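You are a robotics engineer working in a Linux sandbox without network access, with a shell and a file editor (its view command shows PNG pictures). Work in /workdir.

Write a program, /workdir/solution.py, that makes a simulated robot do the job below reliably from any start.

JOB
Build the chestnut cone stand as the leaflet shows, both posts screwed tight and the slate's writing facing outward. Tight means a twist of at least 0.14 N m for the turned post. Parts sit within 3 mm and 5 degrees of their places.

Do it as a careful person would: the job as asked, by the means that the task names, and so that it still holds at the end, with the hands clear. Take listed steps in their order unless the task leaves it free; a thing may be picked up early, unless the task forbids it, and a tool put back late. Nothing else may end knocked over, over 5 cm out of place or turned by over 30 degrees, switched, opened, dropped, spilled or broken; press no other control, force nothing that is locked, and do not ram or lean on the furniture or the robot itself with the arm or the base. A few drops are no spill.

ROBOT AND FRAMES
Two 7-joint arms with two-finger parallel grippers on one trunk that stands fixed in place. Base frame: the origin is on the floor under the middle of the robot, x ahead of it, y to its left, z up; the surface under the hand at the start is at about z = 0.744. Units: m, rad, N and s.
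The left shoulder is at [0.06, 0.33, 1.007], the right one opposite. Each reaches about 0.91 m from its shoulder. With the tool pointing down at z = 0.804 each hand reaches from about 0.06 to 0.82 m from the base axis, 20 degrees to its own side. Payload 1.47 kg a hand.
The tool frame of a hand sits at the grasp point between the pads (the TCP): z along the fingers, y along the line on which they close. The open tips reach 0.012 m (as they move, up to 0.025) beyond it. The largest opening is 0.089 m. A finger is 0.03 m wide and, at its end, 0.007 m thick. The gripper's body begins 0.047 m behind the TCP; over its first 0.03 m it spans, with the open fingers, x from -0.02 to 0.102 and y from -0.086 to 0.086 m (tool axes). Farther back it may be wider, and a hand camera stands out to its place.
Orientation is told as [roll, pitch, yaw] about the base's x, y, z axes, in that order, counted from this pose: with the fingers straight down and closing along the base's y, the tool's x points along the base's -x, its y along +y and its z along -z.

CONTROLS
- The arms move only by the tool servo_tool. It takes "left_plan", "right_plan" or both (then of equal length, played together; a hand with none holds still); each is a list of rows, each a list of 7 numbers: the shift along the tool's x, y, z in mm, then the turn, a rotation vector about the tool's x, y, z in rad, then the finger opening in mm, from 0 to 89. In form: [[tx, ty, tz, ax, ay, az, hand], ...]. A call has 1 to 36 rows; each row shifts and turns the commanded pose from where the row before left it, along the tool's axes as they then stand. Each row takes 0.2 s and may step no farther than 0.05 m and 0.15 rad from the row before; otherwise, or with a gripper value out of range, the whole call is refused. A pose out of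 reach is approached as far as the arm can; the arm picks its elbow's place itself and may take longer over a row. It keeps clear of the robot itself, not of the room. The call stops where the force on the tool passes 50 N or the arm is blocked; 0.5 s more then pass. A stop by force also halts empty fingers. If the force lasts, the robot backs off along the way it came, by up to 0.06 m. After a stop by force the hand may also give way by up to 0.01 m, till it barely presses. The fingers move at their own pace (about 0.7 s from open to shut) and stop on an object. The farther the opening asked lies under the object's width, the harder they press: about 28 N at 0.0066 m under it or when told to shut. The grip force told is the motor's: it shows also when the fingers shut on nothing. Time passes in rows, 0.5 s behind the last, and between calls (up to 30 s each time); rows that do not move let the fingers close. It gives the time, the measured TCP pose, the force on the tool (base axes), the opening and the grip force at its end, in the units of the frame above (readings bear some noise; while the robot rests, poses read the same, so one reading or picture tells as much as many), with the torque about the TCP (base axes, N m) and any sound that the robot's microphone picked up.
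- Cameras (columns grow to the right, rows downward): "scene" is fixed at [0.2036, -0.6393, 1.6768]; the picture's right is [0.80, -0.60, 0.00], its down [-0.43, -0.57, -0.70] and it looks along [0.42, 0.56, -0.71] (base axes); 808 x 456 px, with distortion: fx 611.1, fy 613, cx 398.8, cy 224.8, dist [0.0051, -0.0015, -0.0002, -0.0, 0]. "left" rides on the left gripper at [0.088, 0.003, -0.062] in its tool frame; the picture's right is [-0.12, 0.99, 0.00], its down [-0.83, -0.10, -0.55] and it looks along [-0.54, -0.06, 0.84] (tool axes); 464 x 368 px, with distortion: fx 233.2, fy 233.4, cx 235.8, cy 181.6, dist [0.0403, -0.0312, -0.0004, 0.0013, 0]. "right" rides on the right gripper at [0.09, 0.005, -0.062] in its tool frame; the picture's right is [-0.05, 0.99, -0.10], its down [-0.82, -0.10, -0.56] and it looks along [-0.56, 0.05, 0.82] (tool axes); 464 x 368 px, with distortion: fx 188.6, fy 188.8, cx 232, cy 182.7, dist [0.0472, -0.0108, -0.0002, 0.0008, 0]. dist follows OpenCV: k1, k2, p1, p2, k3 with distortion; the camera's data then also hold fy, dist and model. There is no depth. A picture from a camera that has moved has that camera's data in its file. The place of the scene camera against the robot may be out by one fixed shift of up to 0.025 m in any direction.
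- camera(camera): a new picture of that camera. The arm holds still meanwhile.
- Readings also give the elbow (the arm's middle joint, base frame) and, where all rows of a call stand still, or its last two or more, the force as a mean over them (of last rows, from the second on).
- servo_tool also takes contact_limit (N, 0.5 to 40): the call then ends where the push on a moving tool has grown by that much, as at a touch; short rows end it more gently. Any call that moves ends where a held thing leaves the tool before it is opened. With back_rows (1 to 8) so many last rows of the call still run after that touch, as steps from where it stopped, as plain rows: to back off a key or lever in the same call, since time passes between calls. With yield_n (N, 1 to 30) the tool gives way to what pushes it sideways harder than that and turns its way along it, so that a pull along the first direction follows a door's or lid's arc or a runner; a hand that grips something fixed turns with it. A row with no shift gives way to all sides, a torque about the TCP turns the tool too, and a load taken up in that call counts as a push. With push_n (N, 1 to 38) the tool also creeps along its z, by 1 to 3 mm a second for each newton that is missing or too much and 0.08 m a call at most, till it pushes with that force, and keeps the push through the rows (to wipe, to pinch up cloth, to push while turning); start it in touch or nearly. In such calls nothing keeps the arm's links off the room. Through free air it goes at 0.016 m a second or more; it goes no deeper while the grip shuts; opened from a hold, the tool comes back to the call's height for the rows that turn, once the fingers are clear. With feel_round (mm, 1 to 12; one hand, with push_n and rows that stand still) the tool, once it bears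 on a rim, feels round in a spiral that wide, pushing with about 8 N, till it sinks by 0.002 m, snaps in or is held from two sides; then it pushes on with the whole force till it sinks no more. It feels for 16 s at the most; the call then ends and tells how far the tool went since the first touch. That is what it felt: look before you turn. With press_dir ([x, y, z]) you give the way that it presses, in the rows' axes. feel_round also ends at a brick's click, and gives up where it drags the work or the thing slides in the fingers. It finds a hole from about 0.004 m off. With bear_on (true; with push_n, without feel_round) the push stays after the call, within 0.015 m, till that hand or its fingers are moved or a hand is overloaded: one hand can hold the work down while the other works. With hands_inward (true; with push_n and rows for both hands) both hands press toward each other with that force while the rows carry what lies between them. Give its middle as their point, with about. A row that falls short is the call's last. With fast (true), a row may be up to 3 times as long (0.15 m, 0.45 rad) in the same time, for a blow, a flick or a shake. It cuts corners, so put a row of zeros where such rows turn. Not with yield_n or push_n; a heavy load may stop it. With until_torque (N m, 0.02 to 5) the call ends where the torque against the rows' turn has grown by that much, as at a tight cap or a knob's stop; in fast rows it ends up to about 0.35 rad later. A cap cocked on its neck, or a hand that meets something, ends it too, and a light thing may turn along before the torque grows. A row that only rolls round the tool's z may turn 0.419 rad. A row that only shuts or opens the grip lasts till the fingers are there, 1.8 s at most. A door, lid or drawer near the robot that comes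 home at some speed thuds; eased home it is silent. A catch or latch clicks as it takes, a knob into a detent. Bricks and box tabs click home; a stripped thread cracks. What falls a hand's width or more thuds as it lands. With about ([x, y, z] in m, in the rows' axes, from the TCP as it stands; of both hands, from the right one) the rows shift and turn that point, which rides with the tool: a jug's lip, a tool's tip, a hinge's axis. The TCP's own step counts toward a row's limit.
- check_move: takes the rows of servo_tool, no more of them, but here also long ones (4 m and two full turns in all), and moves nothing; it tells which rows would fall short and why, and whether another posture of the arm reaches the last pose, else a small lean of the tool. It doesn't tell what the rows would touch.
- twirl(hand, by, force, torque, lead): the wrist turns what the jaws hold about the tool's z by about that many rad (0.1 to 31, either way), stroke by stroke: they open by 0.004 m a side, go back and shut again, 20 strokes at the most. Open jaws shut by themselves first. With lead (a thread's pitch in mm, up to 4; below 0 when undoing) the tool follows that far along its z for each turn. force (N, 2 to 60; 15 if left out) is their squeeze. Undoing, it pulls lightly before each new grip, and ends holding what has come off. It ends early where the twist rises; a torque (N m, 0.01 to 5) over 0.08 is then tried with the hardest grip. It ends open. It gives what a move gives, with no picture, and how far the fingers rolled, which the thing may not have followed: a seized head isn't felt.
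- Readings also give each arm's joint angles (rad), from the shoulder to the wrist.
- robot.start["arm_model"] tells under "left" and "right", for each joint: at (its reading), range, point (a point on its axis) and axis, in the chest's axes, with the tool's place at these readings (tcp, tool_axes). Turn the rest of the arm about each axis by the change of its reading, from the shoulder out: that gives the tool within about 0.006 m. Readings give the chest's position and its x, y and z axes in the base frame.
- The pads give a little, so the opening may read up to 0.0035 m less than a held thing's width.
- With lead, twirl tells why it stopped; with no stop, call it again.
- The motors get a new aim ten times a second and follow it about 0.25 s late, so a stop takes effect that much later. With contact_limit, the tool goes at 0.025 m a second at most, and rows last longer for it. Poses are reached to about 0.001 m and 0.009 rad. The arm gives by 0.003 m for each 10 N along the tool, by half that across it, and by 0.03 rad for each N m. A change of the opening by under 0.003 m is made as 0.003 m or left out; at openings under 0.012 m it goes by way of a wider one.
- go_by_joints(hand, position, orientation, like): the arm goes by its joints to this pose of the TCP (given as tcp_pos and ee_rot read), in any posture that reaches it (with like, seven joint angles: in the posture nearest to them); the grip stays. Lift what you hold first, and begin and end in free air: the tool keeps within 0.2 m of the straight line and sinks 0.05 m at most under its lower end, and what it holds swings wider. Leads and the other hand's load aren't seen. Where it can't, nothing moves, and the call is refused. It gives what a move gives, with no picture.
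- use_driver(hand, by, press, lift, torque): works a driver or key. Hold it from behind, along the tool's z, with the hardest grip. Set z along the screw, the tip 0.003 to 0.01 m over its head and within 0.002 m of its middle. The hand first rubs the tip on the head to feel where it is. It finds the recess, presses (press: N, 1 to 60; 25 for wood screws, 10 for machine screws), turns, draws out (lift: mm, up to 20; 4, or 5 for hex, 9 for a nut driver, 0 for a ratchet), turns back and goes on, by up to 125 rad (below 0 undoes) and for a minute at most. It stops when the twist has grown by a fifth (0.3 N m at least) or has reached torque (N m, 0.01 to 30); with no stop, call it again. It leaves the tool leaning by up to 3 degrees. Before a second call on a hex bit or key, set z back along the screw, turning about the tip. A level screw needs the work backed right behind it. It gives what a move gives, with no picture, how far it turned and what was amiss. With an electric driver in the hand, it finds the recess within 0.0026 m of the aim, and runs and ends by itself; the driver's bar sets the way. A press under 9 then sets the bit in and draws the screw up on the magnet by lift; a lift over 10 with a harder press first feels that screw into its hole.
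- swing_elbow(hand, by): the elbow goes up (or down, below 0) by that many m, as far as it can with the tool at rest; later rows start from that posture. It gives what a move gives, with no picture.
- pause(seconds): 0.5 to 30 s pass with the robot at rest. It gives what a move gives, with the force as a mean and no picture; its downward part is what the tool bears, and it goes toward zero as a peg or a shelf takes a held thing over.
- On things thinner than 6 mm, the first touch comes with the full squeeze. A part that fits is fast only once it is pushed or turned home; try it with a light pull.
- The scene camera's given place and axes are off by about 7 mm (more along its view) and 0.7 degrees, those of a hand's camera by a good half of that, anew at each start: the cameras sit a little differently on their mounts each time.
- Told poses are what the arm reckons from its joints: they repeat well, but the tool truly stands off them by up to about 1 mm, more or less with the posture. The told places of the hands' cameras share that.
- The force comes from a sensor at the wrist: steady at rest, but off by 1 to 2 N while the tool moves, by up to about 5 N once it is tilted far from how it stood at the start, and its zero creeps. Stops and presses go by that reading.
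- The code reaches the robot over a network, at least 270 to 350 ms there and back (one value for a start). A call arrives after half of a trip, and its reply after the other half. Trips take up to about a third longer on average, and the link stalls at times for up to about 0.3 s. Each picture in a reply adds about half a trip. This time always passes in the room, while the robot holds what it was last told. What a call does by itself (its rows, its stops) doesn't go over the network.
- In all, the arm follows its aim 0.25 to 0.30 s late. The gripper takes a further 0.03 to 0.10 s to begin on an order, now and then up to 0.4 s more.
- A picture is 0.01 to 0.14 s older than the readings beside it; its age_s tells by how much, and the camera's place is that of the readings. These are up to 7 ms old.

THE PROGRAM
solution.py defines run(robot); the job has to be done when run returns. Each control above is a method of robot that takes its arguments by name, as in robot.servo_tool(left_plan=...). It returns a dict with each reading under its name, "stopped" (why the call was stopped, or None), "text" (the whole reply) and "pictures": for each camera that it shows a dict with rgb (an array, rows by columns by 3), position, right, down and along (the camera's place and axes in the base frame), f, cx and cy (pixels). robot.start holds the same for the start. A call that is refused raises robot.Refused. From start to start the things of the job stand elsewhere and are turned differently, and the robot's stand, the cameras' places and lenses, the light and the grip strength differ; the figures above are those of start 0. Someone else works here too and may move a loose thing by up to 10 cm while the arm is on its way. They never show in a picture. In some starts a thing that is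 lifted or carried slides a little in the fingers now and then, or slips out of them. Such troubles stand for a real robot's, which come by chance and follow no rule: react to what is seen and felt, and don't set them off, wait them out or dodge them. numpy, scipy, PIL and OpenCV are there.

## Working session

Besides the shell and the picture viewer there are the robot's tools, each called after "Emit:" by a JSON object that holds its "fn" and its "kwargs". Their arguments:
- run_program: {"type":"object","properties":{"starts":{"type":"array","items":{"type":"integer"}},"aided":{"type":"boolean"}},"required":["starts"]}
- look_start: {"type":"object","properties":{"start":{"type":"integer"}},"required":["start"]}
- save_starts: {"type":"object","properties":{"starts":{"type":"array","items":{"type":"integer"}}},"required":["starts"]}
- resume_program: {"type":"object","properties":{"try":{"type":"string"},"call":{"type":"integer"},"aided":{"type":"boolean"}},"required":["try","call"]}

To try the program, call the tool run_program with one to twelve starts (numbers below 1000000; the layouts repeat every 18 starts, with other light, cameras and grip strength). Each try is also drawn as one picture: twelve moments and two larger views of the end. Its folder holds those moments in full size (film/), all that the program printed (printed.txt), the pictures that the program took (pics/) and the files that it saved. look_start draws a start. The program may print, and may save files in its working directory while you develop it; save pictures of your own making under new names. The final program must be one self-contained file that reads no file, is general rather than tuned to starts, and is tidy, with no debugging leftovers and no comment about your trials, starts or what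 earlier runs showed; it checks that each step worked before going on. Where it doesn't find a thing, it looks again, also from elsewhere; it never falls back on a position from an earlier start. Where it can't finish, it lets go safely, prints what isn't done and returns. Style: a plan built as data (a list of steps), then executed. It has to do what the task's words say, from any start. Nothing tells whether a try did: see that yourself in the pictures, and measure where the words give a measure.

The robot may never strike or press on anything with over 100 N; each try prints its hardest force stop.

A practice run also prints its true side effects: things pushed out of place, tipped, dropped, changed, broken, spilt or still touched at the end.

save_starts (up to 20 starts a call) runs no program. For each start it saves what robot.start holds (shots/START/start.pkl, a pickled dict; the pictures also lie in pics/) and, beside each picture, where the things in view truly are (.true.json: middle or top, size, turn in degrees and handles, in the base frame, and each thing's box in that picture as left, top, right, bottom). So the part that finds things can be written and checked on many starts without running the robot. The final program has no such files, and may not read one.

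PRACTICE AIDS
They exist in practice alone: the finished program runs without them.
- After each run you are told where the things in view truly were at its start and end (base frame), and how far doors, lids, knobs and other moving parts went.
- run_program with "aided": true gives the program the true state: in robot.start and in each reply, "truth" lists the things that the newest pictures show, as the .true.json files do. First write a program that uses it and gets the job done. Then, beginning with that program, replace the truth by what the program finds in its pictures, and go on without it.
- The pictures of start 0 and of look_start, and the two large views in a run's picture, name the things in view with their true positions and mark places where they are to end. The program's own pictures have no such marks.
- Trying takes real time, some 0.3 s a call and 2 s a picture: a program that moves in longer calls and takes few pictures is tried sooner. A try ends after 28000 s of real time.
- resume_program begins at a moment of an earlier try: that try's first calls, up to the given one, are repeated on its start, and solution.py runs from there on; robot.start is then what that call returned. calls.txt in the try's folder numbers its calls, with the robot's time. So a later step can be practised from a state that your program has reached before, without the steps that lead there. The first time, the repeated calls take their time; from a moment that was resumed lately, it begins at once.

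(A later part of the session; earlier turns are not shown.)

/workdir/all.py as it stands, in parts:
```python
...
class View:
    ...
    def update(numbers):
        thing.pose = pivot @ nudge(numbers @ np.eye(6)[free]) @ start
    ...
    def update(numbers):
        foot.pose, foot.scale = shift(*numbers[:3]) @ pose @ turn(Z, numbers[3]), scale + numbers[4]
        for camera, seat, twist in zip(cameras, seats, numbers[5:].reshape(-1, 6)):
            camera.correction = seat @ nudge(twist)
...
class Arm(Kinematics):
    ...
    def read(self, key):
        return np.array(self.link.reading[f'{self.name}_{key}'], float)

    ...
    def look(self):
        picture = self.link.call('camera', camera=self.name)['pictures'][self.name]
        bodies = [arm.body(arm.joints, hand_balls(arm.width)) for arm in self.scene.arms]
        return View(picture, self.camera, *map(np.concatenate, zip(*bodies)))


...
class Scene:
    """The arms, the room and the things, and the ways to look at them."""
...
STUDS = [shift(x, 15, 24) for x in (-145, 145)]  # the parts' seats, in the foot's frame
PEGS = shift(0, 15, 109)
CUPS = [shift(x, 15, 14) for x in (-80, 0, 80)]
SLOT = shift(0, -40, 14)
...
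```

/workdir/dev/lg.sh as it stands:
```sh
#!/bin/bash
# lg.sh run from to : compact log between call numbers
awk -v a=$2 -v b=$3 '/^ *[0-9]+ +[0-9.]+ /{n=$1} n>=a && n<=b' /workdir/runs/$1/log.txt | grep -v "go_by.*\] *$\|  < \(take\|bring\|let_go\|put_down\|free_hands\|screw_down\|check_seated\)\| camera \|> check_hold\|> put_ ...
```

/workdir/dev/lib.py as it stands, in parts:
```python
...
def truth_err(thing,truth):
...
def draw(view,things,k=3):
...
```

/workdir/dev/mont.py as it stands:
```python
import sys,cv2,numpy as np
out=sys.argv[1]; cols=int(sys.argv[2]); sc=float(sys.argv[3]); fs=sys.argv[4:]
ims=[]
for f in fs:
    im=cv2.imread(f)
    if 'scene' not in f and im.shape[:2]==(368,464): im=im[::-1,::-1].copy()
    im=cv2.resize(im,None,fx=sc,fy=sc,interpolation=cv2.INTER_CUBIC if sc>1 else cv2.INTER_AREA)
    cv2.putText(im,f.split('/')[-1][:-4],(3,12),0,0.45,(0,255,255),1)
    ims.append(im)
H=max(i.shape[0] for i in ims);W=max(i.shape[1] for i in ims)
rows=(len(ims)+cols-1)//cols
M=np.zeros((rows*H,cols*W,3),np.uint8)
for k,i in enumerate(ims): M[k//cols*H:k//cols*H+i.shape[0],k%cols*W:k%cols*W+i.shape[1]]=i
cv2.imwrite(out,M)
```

```bash
cd /workdir; dev/lg.sh 014_start16 135 260 | grep -v "^ *[a-z ]*@" | head -120
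```

```text
 138 509.4 r 1 -> [808.6 -103.5 841.8] w58.7 g0.0 F[-0.1 0.8 0.7] 
 139 509.4 fit rail@[866.8 -75.7 755. ] rpy[0. 0. -103.4] [139] share 0.85/99 moved [-0.4 -0.4 0. ] 0.0° err [-0.18 0.28 0.96]
 140 511.4 r 2 -> [823.4 -107.7 816.6] w58.7 g0.1 F[0. 0.5 0.4] 
 141 514.7 r 12c5 -> [846.5 -113.9 778.3] w59.2 g0.1 F[0.1 0.7 0.3] 
 142 516.1 r 1 -> [847.6 -113.9 782.2] w40.0 g27.8 F[1.2 0. 4. ] 
 143 519.0 r 10 -> [798.5 -164.5 782.4] w38.5 g27.9 F[1.3 2.6 5.3] 
 143 519.0 > let_go
 144 520.7 r 1 -> [798.6 -164.7 782.5] w52.5 g0.0 F[-0.2 0.5 0.6] 
 145 522.8 r 6 -> [768.5 -168.2 824.5] w52.5 g0.1 F[0.1 0.7 0.3] 
 145 522.8 < slide_rail cpu 0.9 
 145 522.8 > take
 147 525.8 r 1 -> [785. -167.4 849.5] w59.5 g0.0 F[0.1 0.4 0.4] 
 148 525.8 fit rail@[798.4 -123.5 755. ] rpy[0. 0. -88.9] [148] share 0.86/100 moved [-8.9 1.9 0. ] 0.5° err [0.36 0.51 0.96]
 150 527.8 fit rail@[798.4 -123.7 755. ] rpy[0. 0. -88.9] [150] share 0.85/103 moved [0.1 -0.3 0. ] 0.0° err [0.43 0.25 0.96]
 151 529.7 r 2 -> [783.6 -165.3 820.7] w59.5 g0.1 F[-0.1 0.3 0.9] 
 152 533.0 r 12c5 -> [794.7 -165. 777. ] w59.5 g0.0 F[0. 0.5 0.5] 
 153 534.5 r 1 -> [796.4 -165.2 782.2] w40.0 g28.0 F[1.3 -0.2 5.6] 
 154 537.1 r 9 -> [794.5 -165. 846.4] w40.0 g27.8 F[0. 0.6 -1.2] 
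 154 537.1 > bring
 155 543.2 r 26 -> [589.3 -42.4 934.7] w40.0 g28.3 F[0.2 0.6 -0.6] 
 156 543.2 fit foot@[561.9 -5.4 773.5] rpy[0. 0. 152.9] [156] share 0.83/81 moved [-0. 0.3 0. ] 0.0° err [0.87 0.63 1.26]
 156 543.2 fit rail@[552.8 -23.7 906.9] rpy[-0.3 0.3 -27.5] [156] share 0.83/44 moved [-1.9 -4. -5.6] 0.5° err [0.77 0.33 0.91]
 156 543.2 < check_hold cpu 0.0 hold [-8.99 -41.08 32.76 2.08 2.08 0.29] err [0.77 0.33 0.91]
 157 545.2 r 2 -> [591.3 -37.7 922.8] w40.0 g28.1 F[-0.3 0.3 -0.8] 
 158 549.0 r 15c5 -> [592.1 -37.4 895.8] w40.0 g27.8 F[-1. -0.1 3.5] 
 158 549.0 > let_go
 159 550.7 r 1 -> [592. -37.4 895.7] w54.0 g0.1 F[0. 0.5 0.9] 
 160 552.8 r 6 -> [584.6 -50.6 946.3] w54.0 g0.0 F[0.1 0.6 -0.1] 
 162 558.0 r 1 -> [463. -50.7 1016.3] w88.7 g0.0 F[0.3 0.9 0.4] 
 167 566.0 > check_seated
 167 566.0 fit foot@[561.4 -5.5 773.5] rpy[0. 0. 152.9] [163, 167] share 0.86/149 moved [-0.5 -0.1 0. ] 0.0° err [0.39 0.49 1.26]
 167 566.0 fit rail@[554.4 -19.6 868.5] rpy[0.2 -0.1 153. ] [163, 167] share 0.85/181 moved [0. -0.3 1.2] 0.3° err [0.36 0.43 0.46]
 167 566.0 STEP 5 set in the first cone
 167 566.0 > take
 168 569.4 l 1 -> [537.5 68.8 1020.8] w66.8 g0.1 F[0.1 0.2 0.2] 
 170 572.1 fit cone@[692.1 407.5 767.9] rpy[-0. 80.2 22.1] [170] share 0.96/65 moved [1. 0.6 0. ] 0.1° err [-0.76 -0.13 0.35]
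 171 574.8 l 2 -> [722.1 419.3 824.6] w66.8 g0.0 F[0.2 0.2 0.3] 
 172 578.0 l 12c5 -> [722.5 419.3 778.7] w66.8 g0.0 F[0.3 0.2 0.3] 
 173 579.3 l 1 -> [722.6 419.2 779. ] w58.7 g0.0 F[0.1 0.4 0.3] 
 174 580.4 l 1 -> [722.6 419.2 779. ] w56.0 g0.0 F[0.1 0.3 0.2] 
 175 581.4 l 1 -> [722.6 419.2 779.1] w54.5 g3.6 F[0. 0.5 0.5] 
 176 584.1 l 9 -> [722.6 419.7 849.8] w54.5 g2.5 F[0.3 0.2 0.1] 
 176 584.1 > bring
 177 586.9 l 34 -> [717. 309.6 901.9] w53.2 g0.8 F[0. 0.1 0. ] stopped in row 10 (left hand): the held thing left the tool; the commanded pose is now the measured one
 177 586.9 ! SETBACK in bring the part slipped out of the fingers
 177 586.9 > free_hands
 179 590.3 > Scene.relearn
 181 594.1 l 1 -> [427.6 290.7 1074.4] w88.7 g0.0 F[0.2 0.4 0.3] heard: thud, thud
 191 608.6 fit foot@[561.5 -5.6 773.5] rpy[0. 0. 152.9] [182, 185, 188, 191] share 0.95/247 moved [0.1 -0.1 0. ] 0.0° err [0.5 0.44 1.26]
 191 608.6 fit slate holder@[691.3 290.4 757. ] rpy[0. 0. 7.3] [182, 185, 188, 191] share 0.96/73 moved [-0.1 -0.3 0. ] 0.0° 
 191 608.6 fit cone@[730. 189.8 767.9] rpy[0. 80.2 17.2] [182, 185, 188, 191] share 0.96/67 moved [-0.1 -0.2 0. ] 0.1° err [-1.41 0.78 0.35]
 191 608.6 fit cone@[692.5 407.1 767.7] rpy[0.9 80. 22.7] [182, 185, 188, 191] share 0.00/78 moved [0. 0. 0.] 0.0° err [-38.39 216.59 0.08]
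 191 608.6 fit cone@[900.4 -334.3 767.9] rpy[-0. 80.2 89.8] [182, 185, 188, 191] share 0.94/51 moved [-0.2 -0.4 0. ] 0.1° err [0.33 -0.56 0.35]
 191 608.6 fit cone@[410.5 297.5 767.9] rpy[0. 80.2 4.3] [182, 185, 188, 191] share 0.98/127 moved [-4. -2.4 0. ] 0.3° err [-1.75 -0.01 0.35]
 191 608.6 fit cone@[444.3 294. 767.9] rpy[0. 80.2 163.9] [182, 185, 188, 191] share 0.27/124 moved [2.8 2.3 0. ] 4.1° err [71.79 -7.63 0.35]
 191 608.6 fit cone@[431.6 303.3 767.9] rpy[0. 80.2 -152.9] [182, 185, 188, 191] share 0.26/124 moved [6.2 2.7 0. ] 3.1° err [57.69 16.52 0.35]
 191 608.6 < Scene.relearn cpu 1.8 scale 1.030 table 748.8
 191 608.6 > take
 194 617.0 l 1 -> [363.6 613. 1139.2] w66.8 g0.1 F[0.3 0.1 0.1] 
 196 619.5 fit cone@[411.4 297.8 767.9] rpy[0. 80.2 4.3] [196] share 0.97/66 moved [1. 0.3 0. ] 0.0° err [-0.8 0.27 0.35]
 197 621.4 l 2 -> [453.3 301.3 823.9] w66.8 g0.0 F[0. 0.3 0.3] 
 198 625.4 l 12c5 -> [445.3 300.2 779.1] w66.8 g0.1 F[0.4 0.3 0.1] 
 199 626.7 l 1 -> [445.3 300.3 779.1] w58.7 g0.0 F[0.4 0.3 0.2] 
 200 628.3 l 1 -> [445.3 300.3 779.1] w56.5 g1.2 F[0.4 0.2 0.2] 
 201 629.6 l 1 -> [445.4 300.3 779.3] w56.0 g5.8 F[0.7 0.4 0.6] 
 202 632.2 l 9 -> [445.3 300.3 849.4] w56.0 g5.2 F[0.4 0.3 -0.1] 
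 202 632.2 > bring
 203 639.2 l 30 -> [629. -52.1 1035.5] w56.0 g5.4 F[0.3 0.5 0. ] 
 204 639.2 fit cone@[626.9 -62.2 999.3] rpy[-0.2 -6.7 -102. ] [204] share 0.73/24 moved [-1. -4.9 -1.3] 6.6° err [-1.67 -6.59 -1.2 ]
 204 639.2 < check_hold cpu 0.0 hold [-122.71 0.29 68.16 2.67 -0. 1.65] err [-1.67 -6.59 -1.2 ]
 205 641.0 l 1 -> [628.4 -50.7 1035.4] w56.0 g5.7 F[0.1 0.2 0. ] 
 206 643.7 l 9 -> [628.7 -51.2 934.8] w56.0 g5.8 F[0.3 0.3 0. ] 
 207 646.8 l 11c2.5 -> [629. -51.7 911.3] w55.3 g3.8 F[0.5 0.1 0.1] stopped in row 11 (left hand): TOUCH; the commanded pose now lies on the row's line, as far along as the tool got
 207 646.8 > let_go
 208 648.0 l 1 -> [629.2 -51.8 911.7] w64.8 g0.1 F[0.2 0.1 0.2] 
 209 650.1 l 6 -> [639.5 -3. 936.9] w64.8 g0.0 F[0.2 0.1 0.1] 
 214 656.8 l 1 -> [585.4 -20.5 1041.5] w88.7 g0.0 F[0. 0.1 0.1] 
 215 656.8 > check_seated
 215 656.8 fit foot@[560.6 -4.9 773.5] rpy[0. 0. 152.8] [210, 215] share 0.75/73 moved [-0.9 0.6 0. ] 0.0° err [-0.44 1.09 1.26]
 215 656.8 fit cone@[628.8 -60.4 875.4] rpy[-7.3 -2.7 153. ] [210, 215] share 0.83/69 moved [2. -4.1 9.2] 7.8° err [1.16 0.37 -0.99]
 215 656.8 ! SETBACK in check_seated the cone does not sit in its place
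 215 656.8 > free_hands
 217 661.6 > Scene.relearn
 228 677.4 fit foot@[561.6 -5.5 773.5] rpy[0. 0. 152.9] [219, 222, 225, 228] share 0.90/246 moved [1. -0.6 0. ] 0.0° err [0.56 0.49 1.26]
 228 677.4 fit slate holder@[691.1 290.4 757. ] rpy[0. 0. 7.2] [219, 222, 225, 228] share 0.89/73 moved [-0.1 -0. 0. ] 0.1° 
 228 677.4 fit cone@[729.9 189.8 767.9] rpy[-0. 80.2 17.2] [219, 222, 225, 228] share 0.96/68 moved [-0.1 0. 0. ] 0.1° err [-1.53 0.81 0.35]
 228 677.4 fit cone@[900.5 -334. 767.9] rpy[0. 80.2 89.8] [219, 222, 225, 228] share 0.94/51 moved [0.1 0.3 0. ] 0.1° err [0.44 -0.28 0.35]
 228 677.4 fit cone@[628.2 -60.4 875.4] rpy[-7.3 -2.7 151.1] [219, 222, 225, 228] share 0.68/29 moved [-0.7 0. 0. ] 1.9° err [0.58 0.41 -0.99]
 243 701.5 fit cone@[648.1 -715.5 767.9] rpy[0. 80.2 176.5] [219, 222, 225, 228, 232, 234, 236, 239, 241, 243] share 0.09/63 moved [-1.3 -7.2 0. ] 8.5° err [-231.58 -362.77 0.35]
 243 701.5 fit cone@[613.9 -718.6 767.9] rpy[0. 80.2 11.9] [219, 222, 225, 228, 232, 234, 236, 239, 241, 243] share 0.09/62 moved [3.4 -10.2 0. ] 4.1° err [-305.94 -368.81 0.35]
 243 701.5 fit cone@[637.6 -706.9 767.9] rpy[0. 80.2 -170.1] [219, 222, 225, 228, 232, 234, 236, 239, 241, 243] share 0.23/62 moved [0.2 -3.5 0. ] 10.1° err [-242.35 -349.45 0.35]
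 243 701.5 fit cone@[653.6 -703.6 792.6] rpy[0. 80.2 176.8] [219, 222, 225, 228, 232, 234, 236, 239, 241, 243] share 0.08/58 moved [0.1 0.6 0. ] 4.8° err [-226.14 -350.74 25.08]
 243 701.5 fit cone@[611.1 -706.3 792.6] rpy[-0. 80.2 10.3] [219, 222, 225, 228, 232, 234, 236, 239, 241, 243] share 0.09/62 moved [0.6 -2.1 0. ] 2.3° err [-308.84 -355.92 25.08]
 243 701.5 fit cone@[657.6 -705. 792.6] rpy[0. 80.2 -16.7] [219, 222, 225, 228, 232, 234, 236, 239, 241, 243] share 0.08/59 moved [-1.1 -5.6 0. ] 7.3° err [-261.89 -345.14 25.08]
 243 701.5 < Scene.relearn cpu 3.7 scale 1.030 table 748.8
 243 701.5 > take
 245 707.5 l 1 -> [363.8 613. 1139.8] w66.8 g0.0 F[0.1 0.2 -0.1] 
 248 711.3 fit cone@[731.1 189.5 767.9] rpy[0. 80.2 17.1] [248] share 0.96/65 moved [1.2 -0.3 0. ] 0.1° err [-0.33 0.53 0.35]
 249 713.4 l 2 -> [761.8 199.4 823.3] w66.8 g0.1 F[0.1 0.1 -0.3] 
 250 716.6 l 12c5 -> [762.1 199.3 779. ] w66.8 g0.1 F[0.2 0.3 0.2] 
 251 717.9 l 1 -> [762.1 199.3 779.2] w58.7 g0.0 F[0.2 0.1 0. ] 
 252 719.5 l 1 -> [762.1 199.4 779.2] w56.0 g0.0 F[0.3 0.3 0.3] 
 253 721.1 l 1 -> [762.1 199.4 779.3] w54.5 g4.1 F[0.2 0.2 0.3] 
 254 724.0 l 9 -> [762.2 199. 849.7] w54.5 g3.1 F[0.2 0.1 0.4] 
 254 724.0 > bring
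 255 732.1 l 36 -> [629.2 -34.1 1039.9] w54.5 g3.0 F[0.3 0.5 0. ] 
 256 734.2 l 5 -> [630.7 -52. 1033.6] w53.2 g0.5 F[0. 0.5 0.2] stopped in row 5 (left hand): the held thing left the tool; the commanded pose is now the measured one
 256 734.2 ! SETBACK in bring the part slipped out of the fingers
 256 734.2 > free_hands
 258 738.5 go_by l -> [363.4 613.7 1140.3] w52.7 g0.1 F[0.3 0.3 0.2] heard: thud, thud
 258 738.5 > Scene.relearn
 260 743.4 l 1 -> [427.4 289.9 1074.3] w88.7 g0.1 F[0.1 0.5 0.2] 
```

View /workdir/runs/014_start0/v071.jpg

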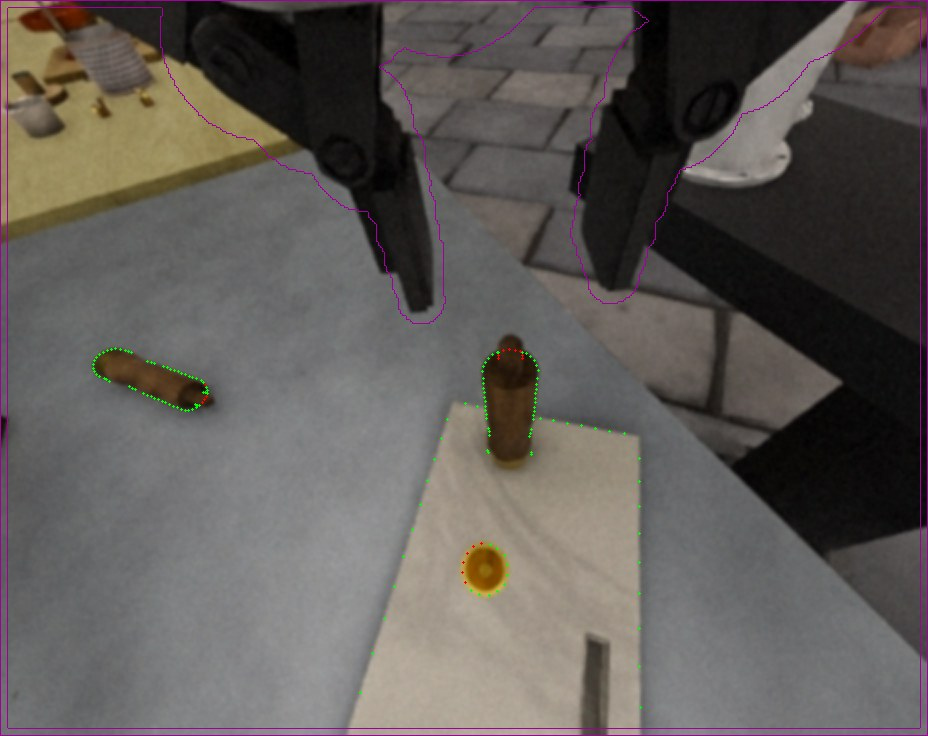

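```bash
cd /workdir; r=runs/014_start16; python3 dev/mont.py /tmp/m.jpg 3 0.62 $r/v156.jpg $r/v163.jpg $r/v196.jpg $r/v204.jpg $r/v210.jpg $r/v215.jpg; ls /tmp/m.jpg
```

```text
/tmp/m.jpg
```

View /tmp/m.jpg

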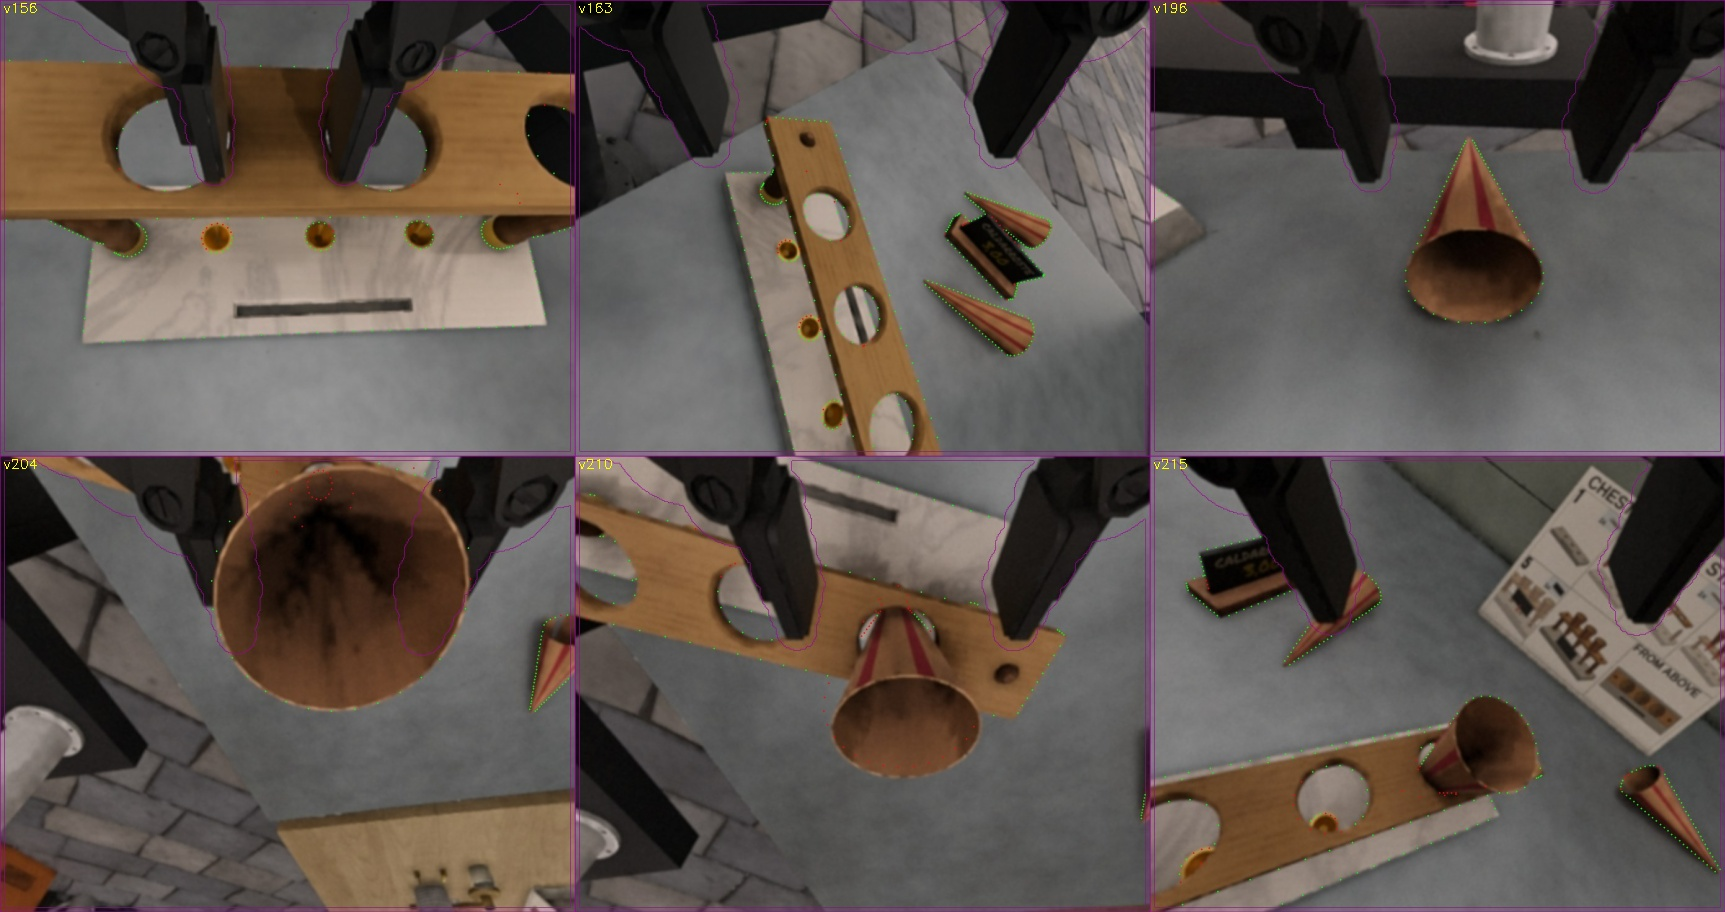

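```bash
cd /workdir; dev/lg.sh 014_start13 38 112 | grep -v "^ *[a-z ]*@\|share 0.[0-5]\|fit cone\|fit rail\|fit slate" | tail -62 | cut -c1-170; echo ======; dev/lg.sh 014_start9 42 150 | grep "SETBACK\|twirl\|fit post.*\[[0-9]*\] \|hold\|TOUCH\|heard" | cut -c1-190; echo =====; grep -B3 REFUSED runs/014_start1/log.txt | head -8 | cut -c1-150
```

```text
 40 79.8 fit post@[653.3 -228.3 756.6] rpy[180. 89.4 18.3] [5, 8, 11, 14] share 0.84/99 moved [1.3 -0.3 0. ] 2.3° err [-1.03 -0.71 0.59]
 40 79.8 fit post@[667.4 -223.5 756.6] rpy[180. 89.4 -161.4] [5, 8, 11, 14] share 0.74/87 moved [-0.6 0.5 0. ] 1.4° err [15.71 4.94 0.59]
 40 79.8 < Scene.learn cpu 10.8 scale 0.932 table 745.2
 40 79.8 STEP 1 screw in the first post
 40 79.8 > take
 43 91.8 r 1 -> [363.3 -612.7 1140.1] w44.1 g0.1 F[0.3 0.5 -0.3] 
 46 95.8 fit post@[758.7 -308.1 756.6] rpy[-180. 89.4 -88.8] [46] share 0.88/66 moved [0.3 0.1 0. ] 0.0° err [-0.36 -0.74 0.59]
 47 97.6 r 2 -> [757.9 -283.4 818.1] w44.1 g0.1 F[0.6 0.8 -0.3] 
 48 100.9 r 12c5 -> [758.8 -299.4 775.6] w44.1 g0.0 F[0.3 0.5 -0.2] 
 49 102.4 r 1 -> [758.5 -299.3 775.4] w21.7 g28.0 F[0.1 0.2 0.1] 
 50 104.0 r 9 -> [759.1 -299. 814.2] w6.1 g0.2 F[1.1 -0.3 0.2] stopped in row 5 (right hand): the held thing left the tool; the commanded pose is now the measured one
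 50 104.0 ! SETBACK in take the part slipped out of the fingers
 50 104.0 > free_hands
 52 107.8 > Scene.relearn
 61 123.0 r 1 -> [426.1 -285. 1064.9] w88.9 g0.2 F[0.4 0.2 0.1] 
 65 126.9 fit foot@[642.3 57.3 767.5] rpy[0. 0. 37.2] [54, 57, 62, 65] share 0.99/268 moved [-0.3 -0. 0. ] 0.1° err [-0.67 -0.73 1.08]
 65 126.9 fit post@[754.2 -308. 756.2] rpy[-175.2 89.3 -85. ] [54, 57, 62, 65] share 0.93/66 moved [-4.5 0.5 0. ] 1.0° err [-0.78 -1.55 0.13]
 65 126.9 fit post@[653.2 -228.5 756.6] rpy[180. 89.4 18.4] [54, 57, 62, 65] share 0.83/101 moved [-0.1 -0.2 0. ] 0.1° err [-1.16 -0.89 0.59]
 65 126.9 < Scene.relearn cpu 0.8 scale 0.932 table 745.2
 65 126.9 > take
 66 129.6 r 1 -> [716.1 -285.5 1064.9] w44.5 g0.1 F[0.5 0.2 -0.2] 
 68 132.2 fit post@[754.7 -308. 756.2] rpy[-175.2 89.3 -85. ] [68] share 0.88/66 moved [0.5 -0.1 0. ] 0.1° err [-0.29 -1.62 0.13]
 69 134.2 r 2 -> [754.7 -283.2 817. ] w44.5 g0.1 F[0.8 0.8 0. ] 
 70 137.4 r 12c5 -> [754.9 -298.8 775.5] w44.5 g0.2 F[0.7 0.2 -0.6] 
 71 138.9 r 1 -> [754.9 -298.8 775.4] w21.3 g28.8 F[0.7 0.1 -0.1] 
 72 141.6 r 9 -> [754.8 -298.2 844.8] w21.3 g28.2 F[0.7 0.4 -1.1] 
 72 141.6 > bring
 73 147.6 r 25 -> [437.3 -109.2 851.1] w21.3 g28.6 F[0.2 0.8 -0.4] 
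 74 147.6 fit post@[421.2 -100.2 845.9] rpy[-0.4 -1.9 149.8] [74] share 0.67/41 moved [0.6 -0.7 3.8] 2.0° err [2.24 -1.18 2.34]
 74 147.6 < check_hold cpu 0.0 hold [-41.68 -0.06 36.56 2.6 -0. 1.75] err [2.24 -1.18 2.34]
 75 149.8 r 4 -> [435.5 -109. 811.5] w21.3 g28.2 F[0.6 0.3 0.2] 
 76 152.1 r 7c3.0 -> [435.8 -109. 799.4] w21.3 g27.8 F[0.6 0.7 0.6] stopped in row 7 (right hand): TOUCH; the commanded pose now lies on the row's line, as far along as t
 76 152.1 > let_go
 77 153.4 r 1 -> [435.8 -109.1 799.3] w42.9 g0.0 F[0.6 0.7 0.4] 
 78 155.5 r 6 -> [480.1 -134.4 819.9] w42.9 g0.1 F[0.5 0.5 0.4] 
 78 155.5 > take
 83 163.6 r 1 -> [420. -100.2 900.7] w47.9 g0.0 F[0.5 0.7 0. ] 
 84 163.6 fit post@[419.8 -99.2 791.7] rpy[0. 0. 150.] [84] share 0.81/66 moved [-0.2 0.8 0. ] 0.0° err [0.78 0.84 1.15]
 85 165.6 r 2 -> [420.3 -99.5 870.5] w47.9 g0.2 F[0.3 0.6 0. ] 
 86 169.0 r 12c5 -> [419.4 -99.2 825.4] w47.9 g0.0 F[0.6 0.4 0.3] 
 87 170.5 r 1 -> [419.4 -99.1 825.6] w21.7 g27.8 F[0.6 0.3 0.3] 
 88 173.2 r 9 -> [419.7 -99. 895.3] w22.0 g27.7 F[0.8 0.2 -0.8] 
 88 173.2 > bring
 89 176.7 r 13 -> [525.8 -13.3 897.9] w22.0 g28.0 F[0.5 0.3 -0.7] 
 90 176.7 fit foot@[643.2 58.3 767.5] rpy[0. 0. 37.3] [90] share 0.95/62 moved [0.8 1. 0. ] 0.1° err [0.17 0.27 1.08]
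 90 176.7 fit post@[525.4 -13.7 855.6] rpy[-5.8 -4.2 157.3] [90] share 0.61/42 moved [-0.2 -0.3 -7.7] 7.1° err [0.47 0.16 9.02]
 90 176.7 < check_hold cpu 0.0 hold [5.5 -0.65 88.48 2.67 -1.54 -0.17] err [0.47 0.16 9.02]
 91 178.8 r 3 -> [526.9 -6.6 874.9] w22.0 g27.6 F[0.6 -0.1 -0.7] 
 92 180.5 r 9c3.0 -> [526.2 -7. 871.9] w22.0 g27.9 F[0. 0.4 0. ] stopped in row 4 (right hand): TOUCH; the commanded pose now lies on the row's line, as far along as the 
 92 180.5 > screw_down
 93 202.3 twirl r {'by': 25.0, 'force': 15.0, 'lead': 1.0, 'torque': 0.2} -> [526.3 -7.1 869.3] w0.0 g22.8 F[0.5 0.1 -0.2] the grip shut on nothing heard: thud fingers ro
 94 203.8 r 1 -> [526.3 -7.1 869.3] w49.8 g0.1 F[0.3 0.1 -0.2] 
 95 205.5 r 4 -> [526. -8.1 944.1] w49.8 g0.1 F[0.1 0.3 -0.2] 
 95 205.5 ! SETBACK in screw_down the post did not come tight
 95 205.5 > free_hands
 97 209.5 > Scene.relearn
 106 224.2 r 1 -> [426.5 -285.3 1064.7] w88.9 g0.1 F[0.4 0.5 0. ] 
 110 229.0 fit foot@[642.4 57.1 767.5] rpy[0. 0. 37.1] [99, 102, 107, 110] share 0.99/257 moved [-0.8 -1.1 0. ] 0.2° err [-0.58 -0.85 1.08]
 110 229.0 fit post@[653.5 -228.2 756.6] rpy[180. 89.4 18.3] [99, 102, 107, 110] share 0.84/101 moved [0.4 0.2 0. ] 0.1° err [-0.8 -0.68 0.59]
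 110 229.0 < Scene.relearn cpu 4.2 scale 0.932 table 745.2
 110 229.0 > take
 112 237.6 l 1 -> [363.8 613. 1140. ] w48.6 g0.0 F[-0.2 0.1 -0.1] 
======
 46 98.2 fit post@[656.8 -257.5 759.6] rpy[-180. 89.4 106.8] [46] share 0.00/66 moved [0. 0. 0.] 0.0° err [93.21 -57.92 0.55]
 46 98.2 ! SETBACK in take the post is not where it was
 60 123.9 fit slate holder@[689.7 327.7 755.2] rpy[0. 0. -6.7] [50, 53, 57, 60] share 0.97/75 moved [-0.2 -0.1 0. ] 0.1° 
 slate holder@[689.7 327.7 755.2] rpy[0. 0. -6.7] 
 64 132.7 fit post@[695.7 -390.2 759.6] rpy[-180. 89.4 14. ] [64] share 0.78/57 moved [3. 1.3 0. ] 0.1° err [3.17 1.39 0.55]
 71 156.5 fit post@[420.3 140.1 853.1] rpy[0.3 -1.6 120. ] [71] share 0.65/46 moved [0.4 -0.5 4.6] 1.5° err [1.31 -0.95 1.63]
 71 156.5 < check_hold cpu 0.0 hold [-45.91 -0. 48.14 -2.72 0. -1.57] err [0.9 -0.47 -2.99]
 80 171.1 fit post@[418.9 141.2 798. ] rpy[0. 0. 120.] [80] share 0.82/65 moved [-1.1 1.2 0. ] 0.0° err [-0.12 0.19 0.55]
 86 184.3 fit post@[387.4 9.2 862.5] rpy[2.7 -5.1 108.2] [86] share 0.61/44 moved [0.7 0.6 -9. ] 5.6° err [0.51 0.05 9.01]
 86 184.3 < check_hold cpu 0.0 hold [4.78 1.07 97.45 -3.01 -0.81 0.15] err [0.51 0.05 9.01]
 88 188.2 r 9c3.0 -> [382.8 12.2 885.9] w23.9 g27.6 F[-0.1 0.1 0.2] stopped in row 4 (right hand): TOUCH; the commanded pose now lies on the row's line, as far along as the tool got
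 89 209.5 twirl r {'by': 25.0, 'force': 15.0, 'lead': 1.0, 'torque': 0.2} -> [383.3 12.7 882.4] w0.0 g22.8 F[-0.1 0. -0.1] the grip shut on nothing fingers rolled: 4.189
 91 212.7 ! SETBACK in screw_down the post did not come tight
 105 237.8 fit slate holder@[689.5 327.7 755.2] rpy[0. 0. -6.7] [95, 98, 102, 105] share 0.96/75 moved [-0.2 0. 0. ] 0.1° 
 slate holder@[689.5 327.7 755.2] rpy[0. 0. -6.7] 
 110 252.4 fit post@[567.4 -201.4 759.6] rpy[-180. 89.4 7.1] [110] share 0.81/66 moved [1.2 0. 0. ] 0.1° err [1.88 -0.56 0.55]
 116 270.1 fit post@[420.9 140.9 851.1] rpy[0.2 -2.5 -149.9] [116] share 0.82/43 moved [0.1 0.4 3.3] 2.7° err [0.92 -0.11 1.67]
 116 270.1 < check_hold cpu 0.0 hold [-42.03 0.1 48.24 -2.75 -0. -1.51] err [0.92 -0.11 1.67]
 118 275.0 l 7c3.0 -> [436. 148.5 809.9] w23.2 g28.0 F[-0.2 0. -0.5] stopped in row 7 (left hand): TOUCH; the commanded pose now lies on the row's line, as far along as the tool got
 125 284.7 fit post@[420.8 139.6 798. ] rpy[0. 0. -150.] [125] share 0.81/66 moved [0.8 -0.4 0. ] 0.0° err [0.84 -0.42 0.55]
 131 297.4 fit post@[394. 11.7 865.1] rpy[0.1 -6.2 -161.5] [131] share 0.80/28 moved [7.6 2.7 -6.9] 6.1° err [8.14 1.74 -6.4 ]
 131 297.4 < check_hold cpu 0.0 hold [-2.73 0.11 95.3 -3.14 0. 0.17] err [8.14 1.74 -6.4 ]
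 134 320.1 twirl l {'by': 25.0, 'force': 15.0, 'lead': 1.0, 'torque': 0.2} -> [375.9 4.4 863.3] w0.0 g23.3 F[-0.6 0.3 -0.5] the grip shut on nothing heard: thud, thud, thud fingers rolled: 0
 136 323.4 ! SETBACK in screw_down the post did not come tight
 150 346.3 fit slate holder@[689.6 327.8 755.2] rpy[0. 0. -6.6] [141, 144, 147, 150] share 0.97/74 moved [0.2 0.1 0. ] 0.0° 
=====
  19   42.3    camera right
  20   46.2    go_by r  -> [508.4  25.9 926.6] w88.7 g0.0 F[-0.3 -0.1 -0.1] T[ 0.02 -0.04 -0.03] 
  21   46.2    camera right
  22   46.2    REFUSED go_by_joints go_by_joints was refused: it found no way there; nothing moved
--
  52  107.1    camera right
  53  110.8    go_by r  -> [504.2  24.4 932.7] w88.7 g0.0 F[-0.2  0.1  0. ] T[-0.01 -0.02 -0.01] 
  54  110.8    camera right
```

```bash
cd /workdir; cat >> dev/lib.py <<'EOF'
import zlib
class _R:
    class Refused(Exception): pass
def snap(run,n):
    """the scene and the view as they were at camera call n"""
    st=pickle.loads(zlib.decompress(open(f'/workdir/runs/{run}/s{n:03d}.pkz','rb').read()))
    r=_R(); pic=dict(right=[1,0,0],down=[0,1,0],along=[0,0,1],position=[0,0,0]); r.start=dict(st['reading'],pictures=dict(left=pic,right=pic))
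    sc=Scene(r); restore(sc,st); sc.truth=st['truth']; return sc,view_in(sc,run,n)
def restore(sc,st):
    sc.things=[globals()[k](1) for k,_ in st['things']]
    for t,(_,d) in zip(sc.things,st['things']):
        t.__dict__.update(d); t.base=None if d['base'] is None else sc.things[d['base']]
        if t.base: t.seat=next((s for s in STUDS+CUPS+[PEGS,SLOT] if np.allclose(s,t.seat,atol=3)),t.seat)
    if sc.things: sc.foot=sc.things[0]
    sc.room.__dict__.update(st['room'])
    for a,d in zip(sc.arms,st['arms']):
        a.camera.__dict__.update(d['camera']); a.opening,a.aim,a.hold=d['opening'],d['aim'],d['hold']; a.held=None if d['held'] is None else sc.things[d['held']]
def view_in(sc,run,n):
    st=pickle.loads(zlib.decompress(open(f'/workdir/runs/{run}/s{n:03d}.pkz','rb').read()))
    link=sc.arms[0].link; keep=link.reading; link.reading=st['reading']; a=[a for a in sc.arms if a.name==st['hand']][0]
    link.robot.camera=lambda camera:dict(pictures={camera:st['pic']}); v=a.look(); link.reading=keep; v.n=n; v.truth=st['truth']; v.arm=a; return v
def show(views,things,out='/tmp/m.jpg',cols=3,k=2,sc=0.62):
    ims=[cv2.resize(draw(v,t,k)[::-1,::-1],None,fx=sc,fy=sc,interpolation=cv2.INTER_AREA) for v,t in zip(views,things if isinstance(things[0],list) else [things]*len(views))]
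    while len(ims)%cols: ims.append(0*ims[0])
    cv2.imwrite(out,np.vstack([np.hstack(ims[i:i+cols]) for i in range(0,len(ims),cols)]))
EOF
cd dev; cat > t1.py <<'EOF'
from lib import *
V=[];T=[]
for run,n in [('014_start13',90),('014_start9',86),('014_start9',131),('014_start0',64),('014_start0',49),('014_start9',116)]:
    sc,v=snap(run,n); a=v.arm; V.append(v); T.append([a.held])
    print(run,n,truth_err(a.held,v.truth),[t for t in v.truth if 'post' in t['name'] and t['centre'][2]>.8])
show(V,T)
sc,v=snap('014_start16',204); print(v.arm.held.pose,[t for t in v.truth if 'cone' in t['name'] and t['centre'][2]>.8])
sc,v=snap('014_start16',215); print([t for t in v.truth if 'cone' in t['name'] and t['centre'][2]>.8])
EOF
python3 t1.py; cd ..; dev/lg.sh 014_start16 270 310 | grep -v "^ *[a-z ]*@\|share 0.[0-3]" | cut -c1-150 | tail -24
```

```text
014_start13 90 [ 0.67  0.65 16.69 59.07] [{'name': 'turned post', 'centre': [0.525, -0.014, 0.848], 'size': [0.024, 0.024, 0.096], 'yaw': -38.0, 'tilt': 1, 'foot_top_z': [0.8, 0.896]}]
014_start9 86 [-0.33 -0.47 18.05 -6.4 ] [{'name': 'turned post', 'centre': [0.387, 0.009, 0.855], 'size': [0.027, 0.027, 0.105], 'yaw': -69.0, 'tilt': 0, 'foot_top_z': [0.802, 0.908]}]
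014_start9 131 [  0.35  -0.99   0.55 -31.49] [{'name': 'turned post', 'centre': [0.386, 0.01, 0.873], 'size': [0.027, 0.027, 0.105], 'yaw': 95.0, 'tilt': 0, 'foot_top_z': [0.821, 0.926]}]
014_start0 64 [  0.56   0.04  -0.77 146.47] [{'name': 'turned post', 'centre': [0.469, -0.137, 0.874], 'size': [0.027, 0.027, 0.108], 'yaw': 47.0, 'tilt': 0, 'foot_top_z': [0.819, 0.928]}]
014_start0 49 [  0.34   1.4    0.37 117.49] [{'name': 'turned post', 'centre': [0.54, -0.221, 0.849], 'size': [0.027, 0.027, 0.108], 'yaw': 60.0, 'tilt': 1, 'foot_top_z': [0.794, 0.903]}]
014_start9 116 [  0.72  -0.57  -1.59 104.08] [{'name': 'turned post', 'centre': [0.42, 0.141, 0.851], 'size': [0.027, 0.027, 0.105], 'yaw': 106.0, 'tilt': 1, 'foot_top_z': [0.798, 0.904]}]
[[ -0.21   0.98   0.   627.83]
 [ -0.98  -0.21   0.   -57.62]
 [  0.     0.     1.   897.56]
 [  0.     0.     0.     1.  ]] [{'name': 'paper cone', 'centre': [0.628, -0.058, 0.98], 'size': [0.06, 0.06, 0.165], 'yaw': -30.0, 'tilt': 0, 'foot_top_z': [0.897, 1.062]}]
[{'name': 'paper cone', 'centre': [0.628, -0.058, 0.856], 'size': [0.06, 0.06, 0.165], 'yaw': -30.0, 'tilt': 8, 'foot_top_z': [0.768, 0.943]}]
 270 758.0 fit foot@[561.6 -5.4 773.5] rpy[0. 0. 152.8] [261, 264, 267, 270] share 0.91/251 moved [0. 0.1 0. ] 0.0° err [0.6 0.58 1.26]
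 270 758.0 fit slate holder@[691.4 290.5 757. ] rpy[0. 0. 7.2] [261, 264, 267, 270] share 0.95/73 moved [0.2 0.1 0. ] 0.0° 
 270 758.0 fit cone@[900.5 -334.2 767.9] rpy[-0. 80.2 89.8] [261, 264, 267, 270] share 0.94/51 moved [0.1 -0.2 0. ] 0.0° err [0.49 -0.48 0.35]
 285 783.8 < Scene.relearn cpu 3.7 scale 1.030 table 748.8
 285 783.8 > take
 286 787.9 r 1 -> [533.5 -482.8 1074.1] w64.0 g0.1 F[-0.5 0.7 0.4] 
 289 792.2 fit cone@[900.1 -333.3 767.9] rpy[-0. 80.2 89.9] [289] share 0.96/65 moved [-0.5 0.8 0. ] 0.0° err [0.03 0.37 0.35]
 290 794.8 r 2 -> [865.5 -298.8 825.2] w64.0 g0.0 F[-0.2 0.8 0.3] 
 291 798.1 r 12c5 -> [890.8 -300.3 787.8] w64.0 g0.0 F[-0.4 0.8 0.5] 
 292 799.3 r 1 -> [890.7 -300.6 787.8] w58.7 g0.1 F[-0.4 0.7 0.5] 
 293 800.4 r 1 -> [890.7 -300.6 787.8] w56.0 g0.4 F[-0.3 0.7 0.4] 
 294 801.7 r 1 -> [890.7 -300.5 787.9] w55.5 g5.7 F[-0.5 0.8 0.5] 
 295 804.4 r 9 -> [890.5 -300.1 857.1] w55.5 g5.6 F[-0.4 0.7 0.2] 
 295 804.4 > bring
 296 810.7 r 26 -> [636. -72.4 1036.1] w55.3 g4.5 F[-0.3 0.2 0. ] 
 297 810.7 fit cone@[627.6 -57.8 999.3] rpy[1.1 0.6 152.9] [297] share 0.72/37 moved [-0.6 -0.3 -0.8] 1.3° err [-1.4 2.72 -1.27]
 297 810.7 < check_hold cpu 0.1 hold [-135.08 -1.77 38.85 -2.03 0.63 -1.73] err [-1.4 2.72 -1.27]
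 298 812.4 r 1 -> [636.3 -73.2 1036.3] w55.3 g4.8 F[0.1 0. -0.1] 
 299 814.2 r 9 -> [637.1 -73.4 976.3] w53.2 g0.7 F[-0.3 0.5 0. ] stopped in row 6 (right hand): the held thing left the tool; the commanded pose is no
 299 814.2 > free_hands
 300 815.5 r 1 -> [636.9 -73.1 976.4] w61.2 g0.0 F[-0.3 0.5 0.1] 
 301 817.6 r 6 -> [661.5 -121.6 985.3] w61.2 g0.0 F[-1.2 0.3 1. ] 
 304 823.7 > Scene.relearn
```

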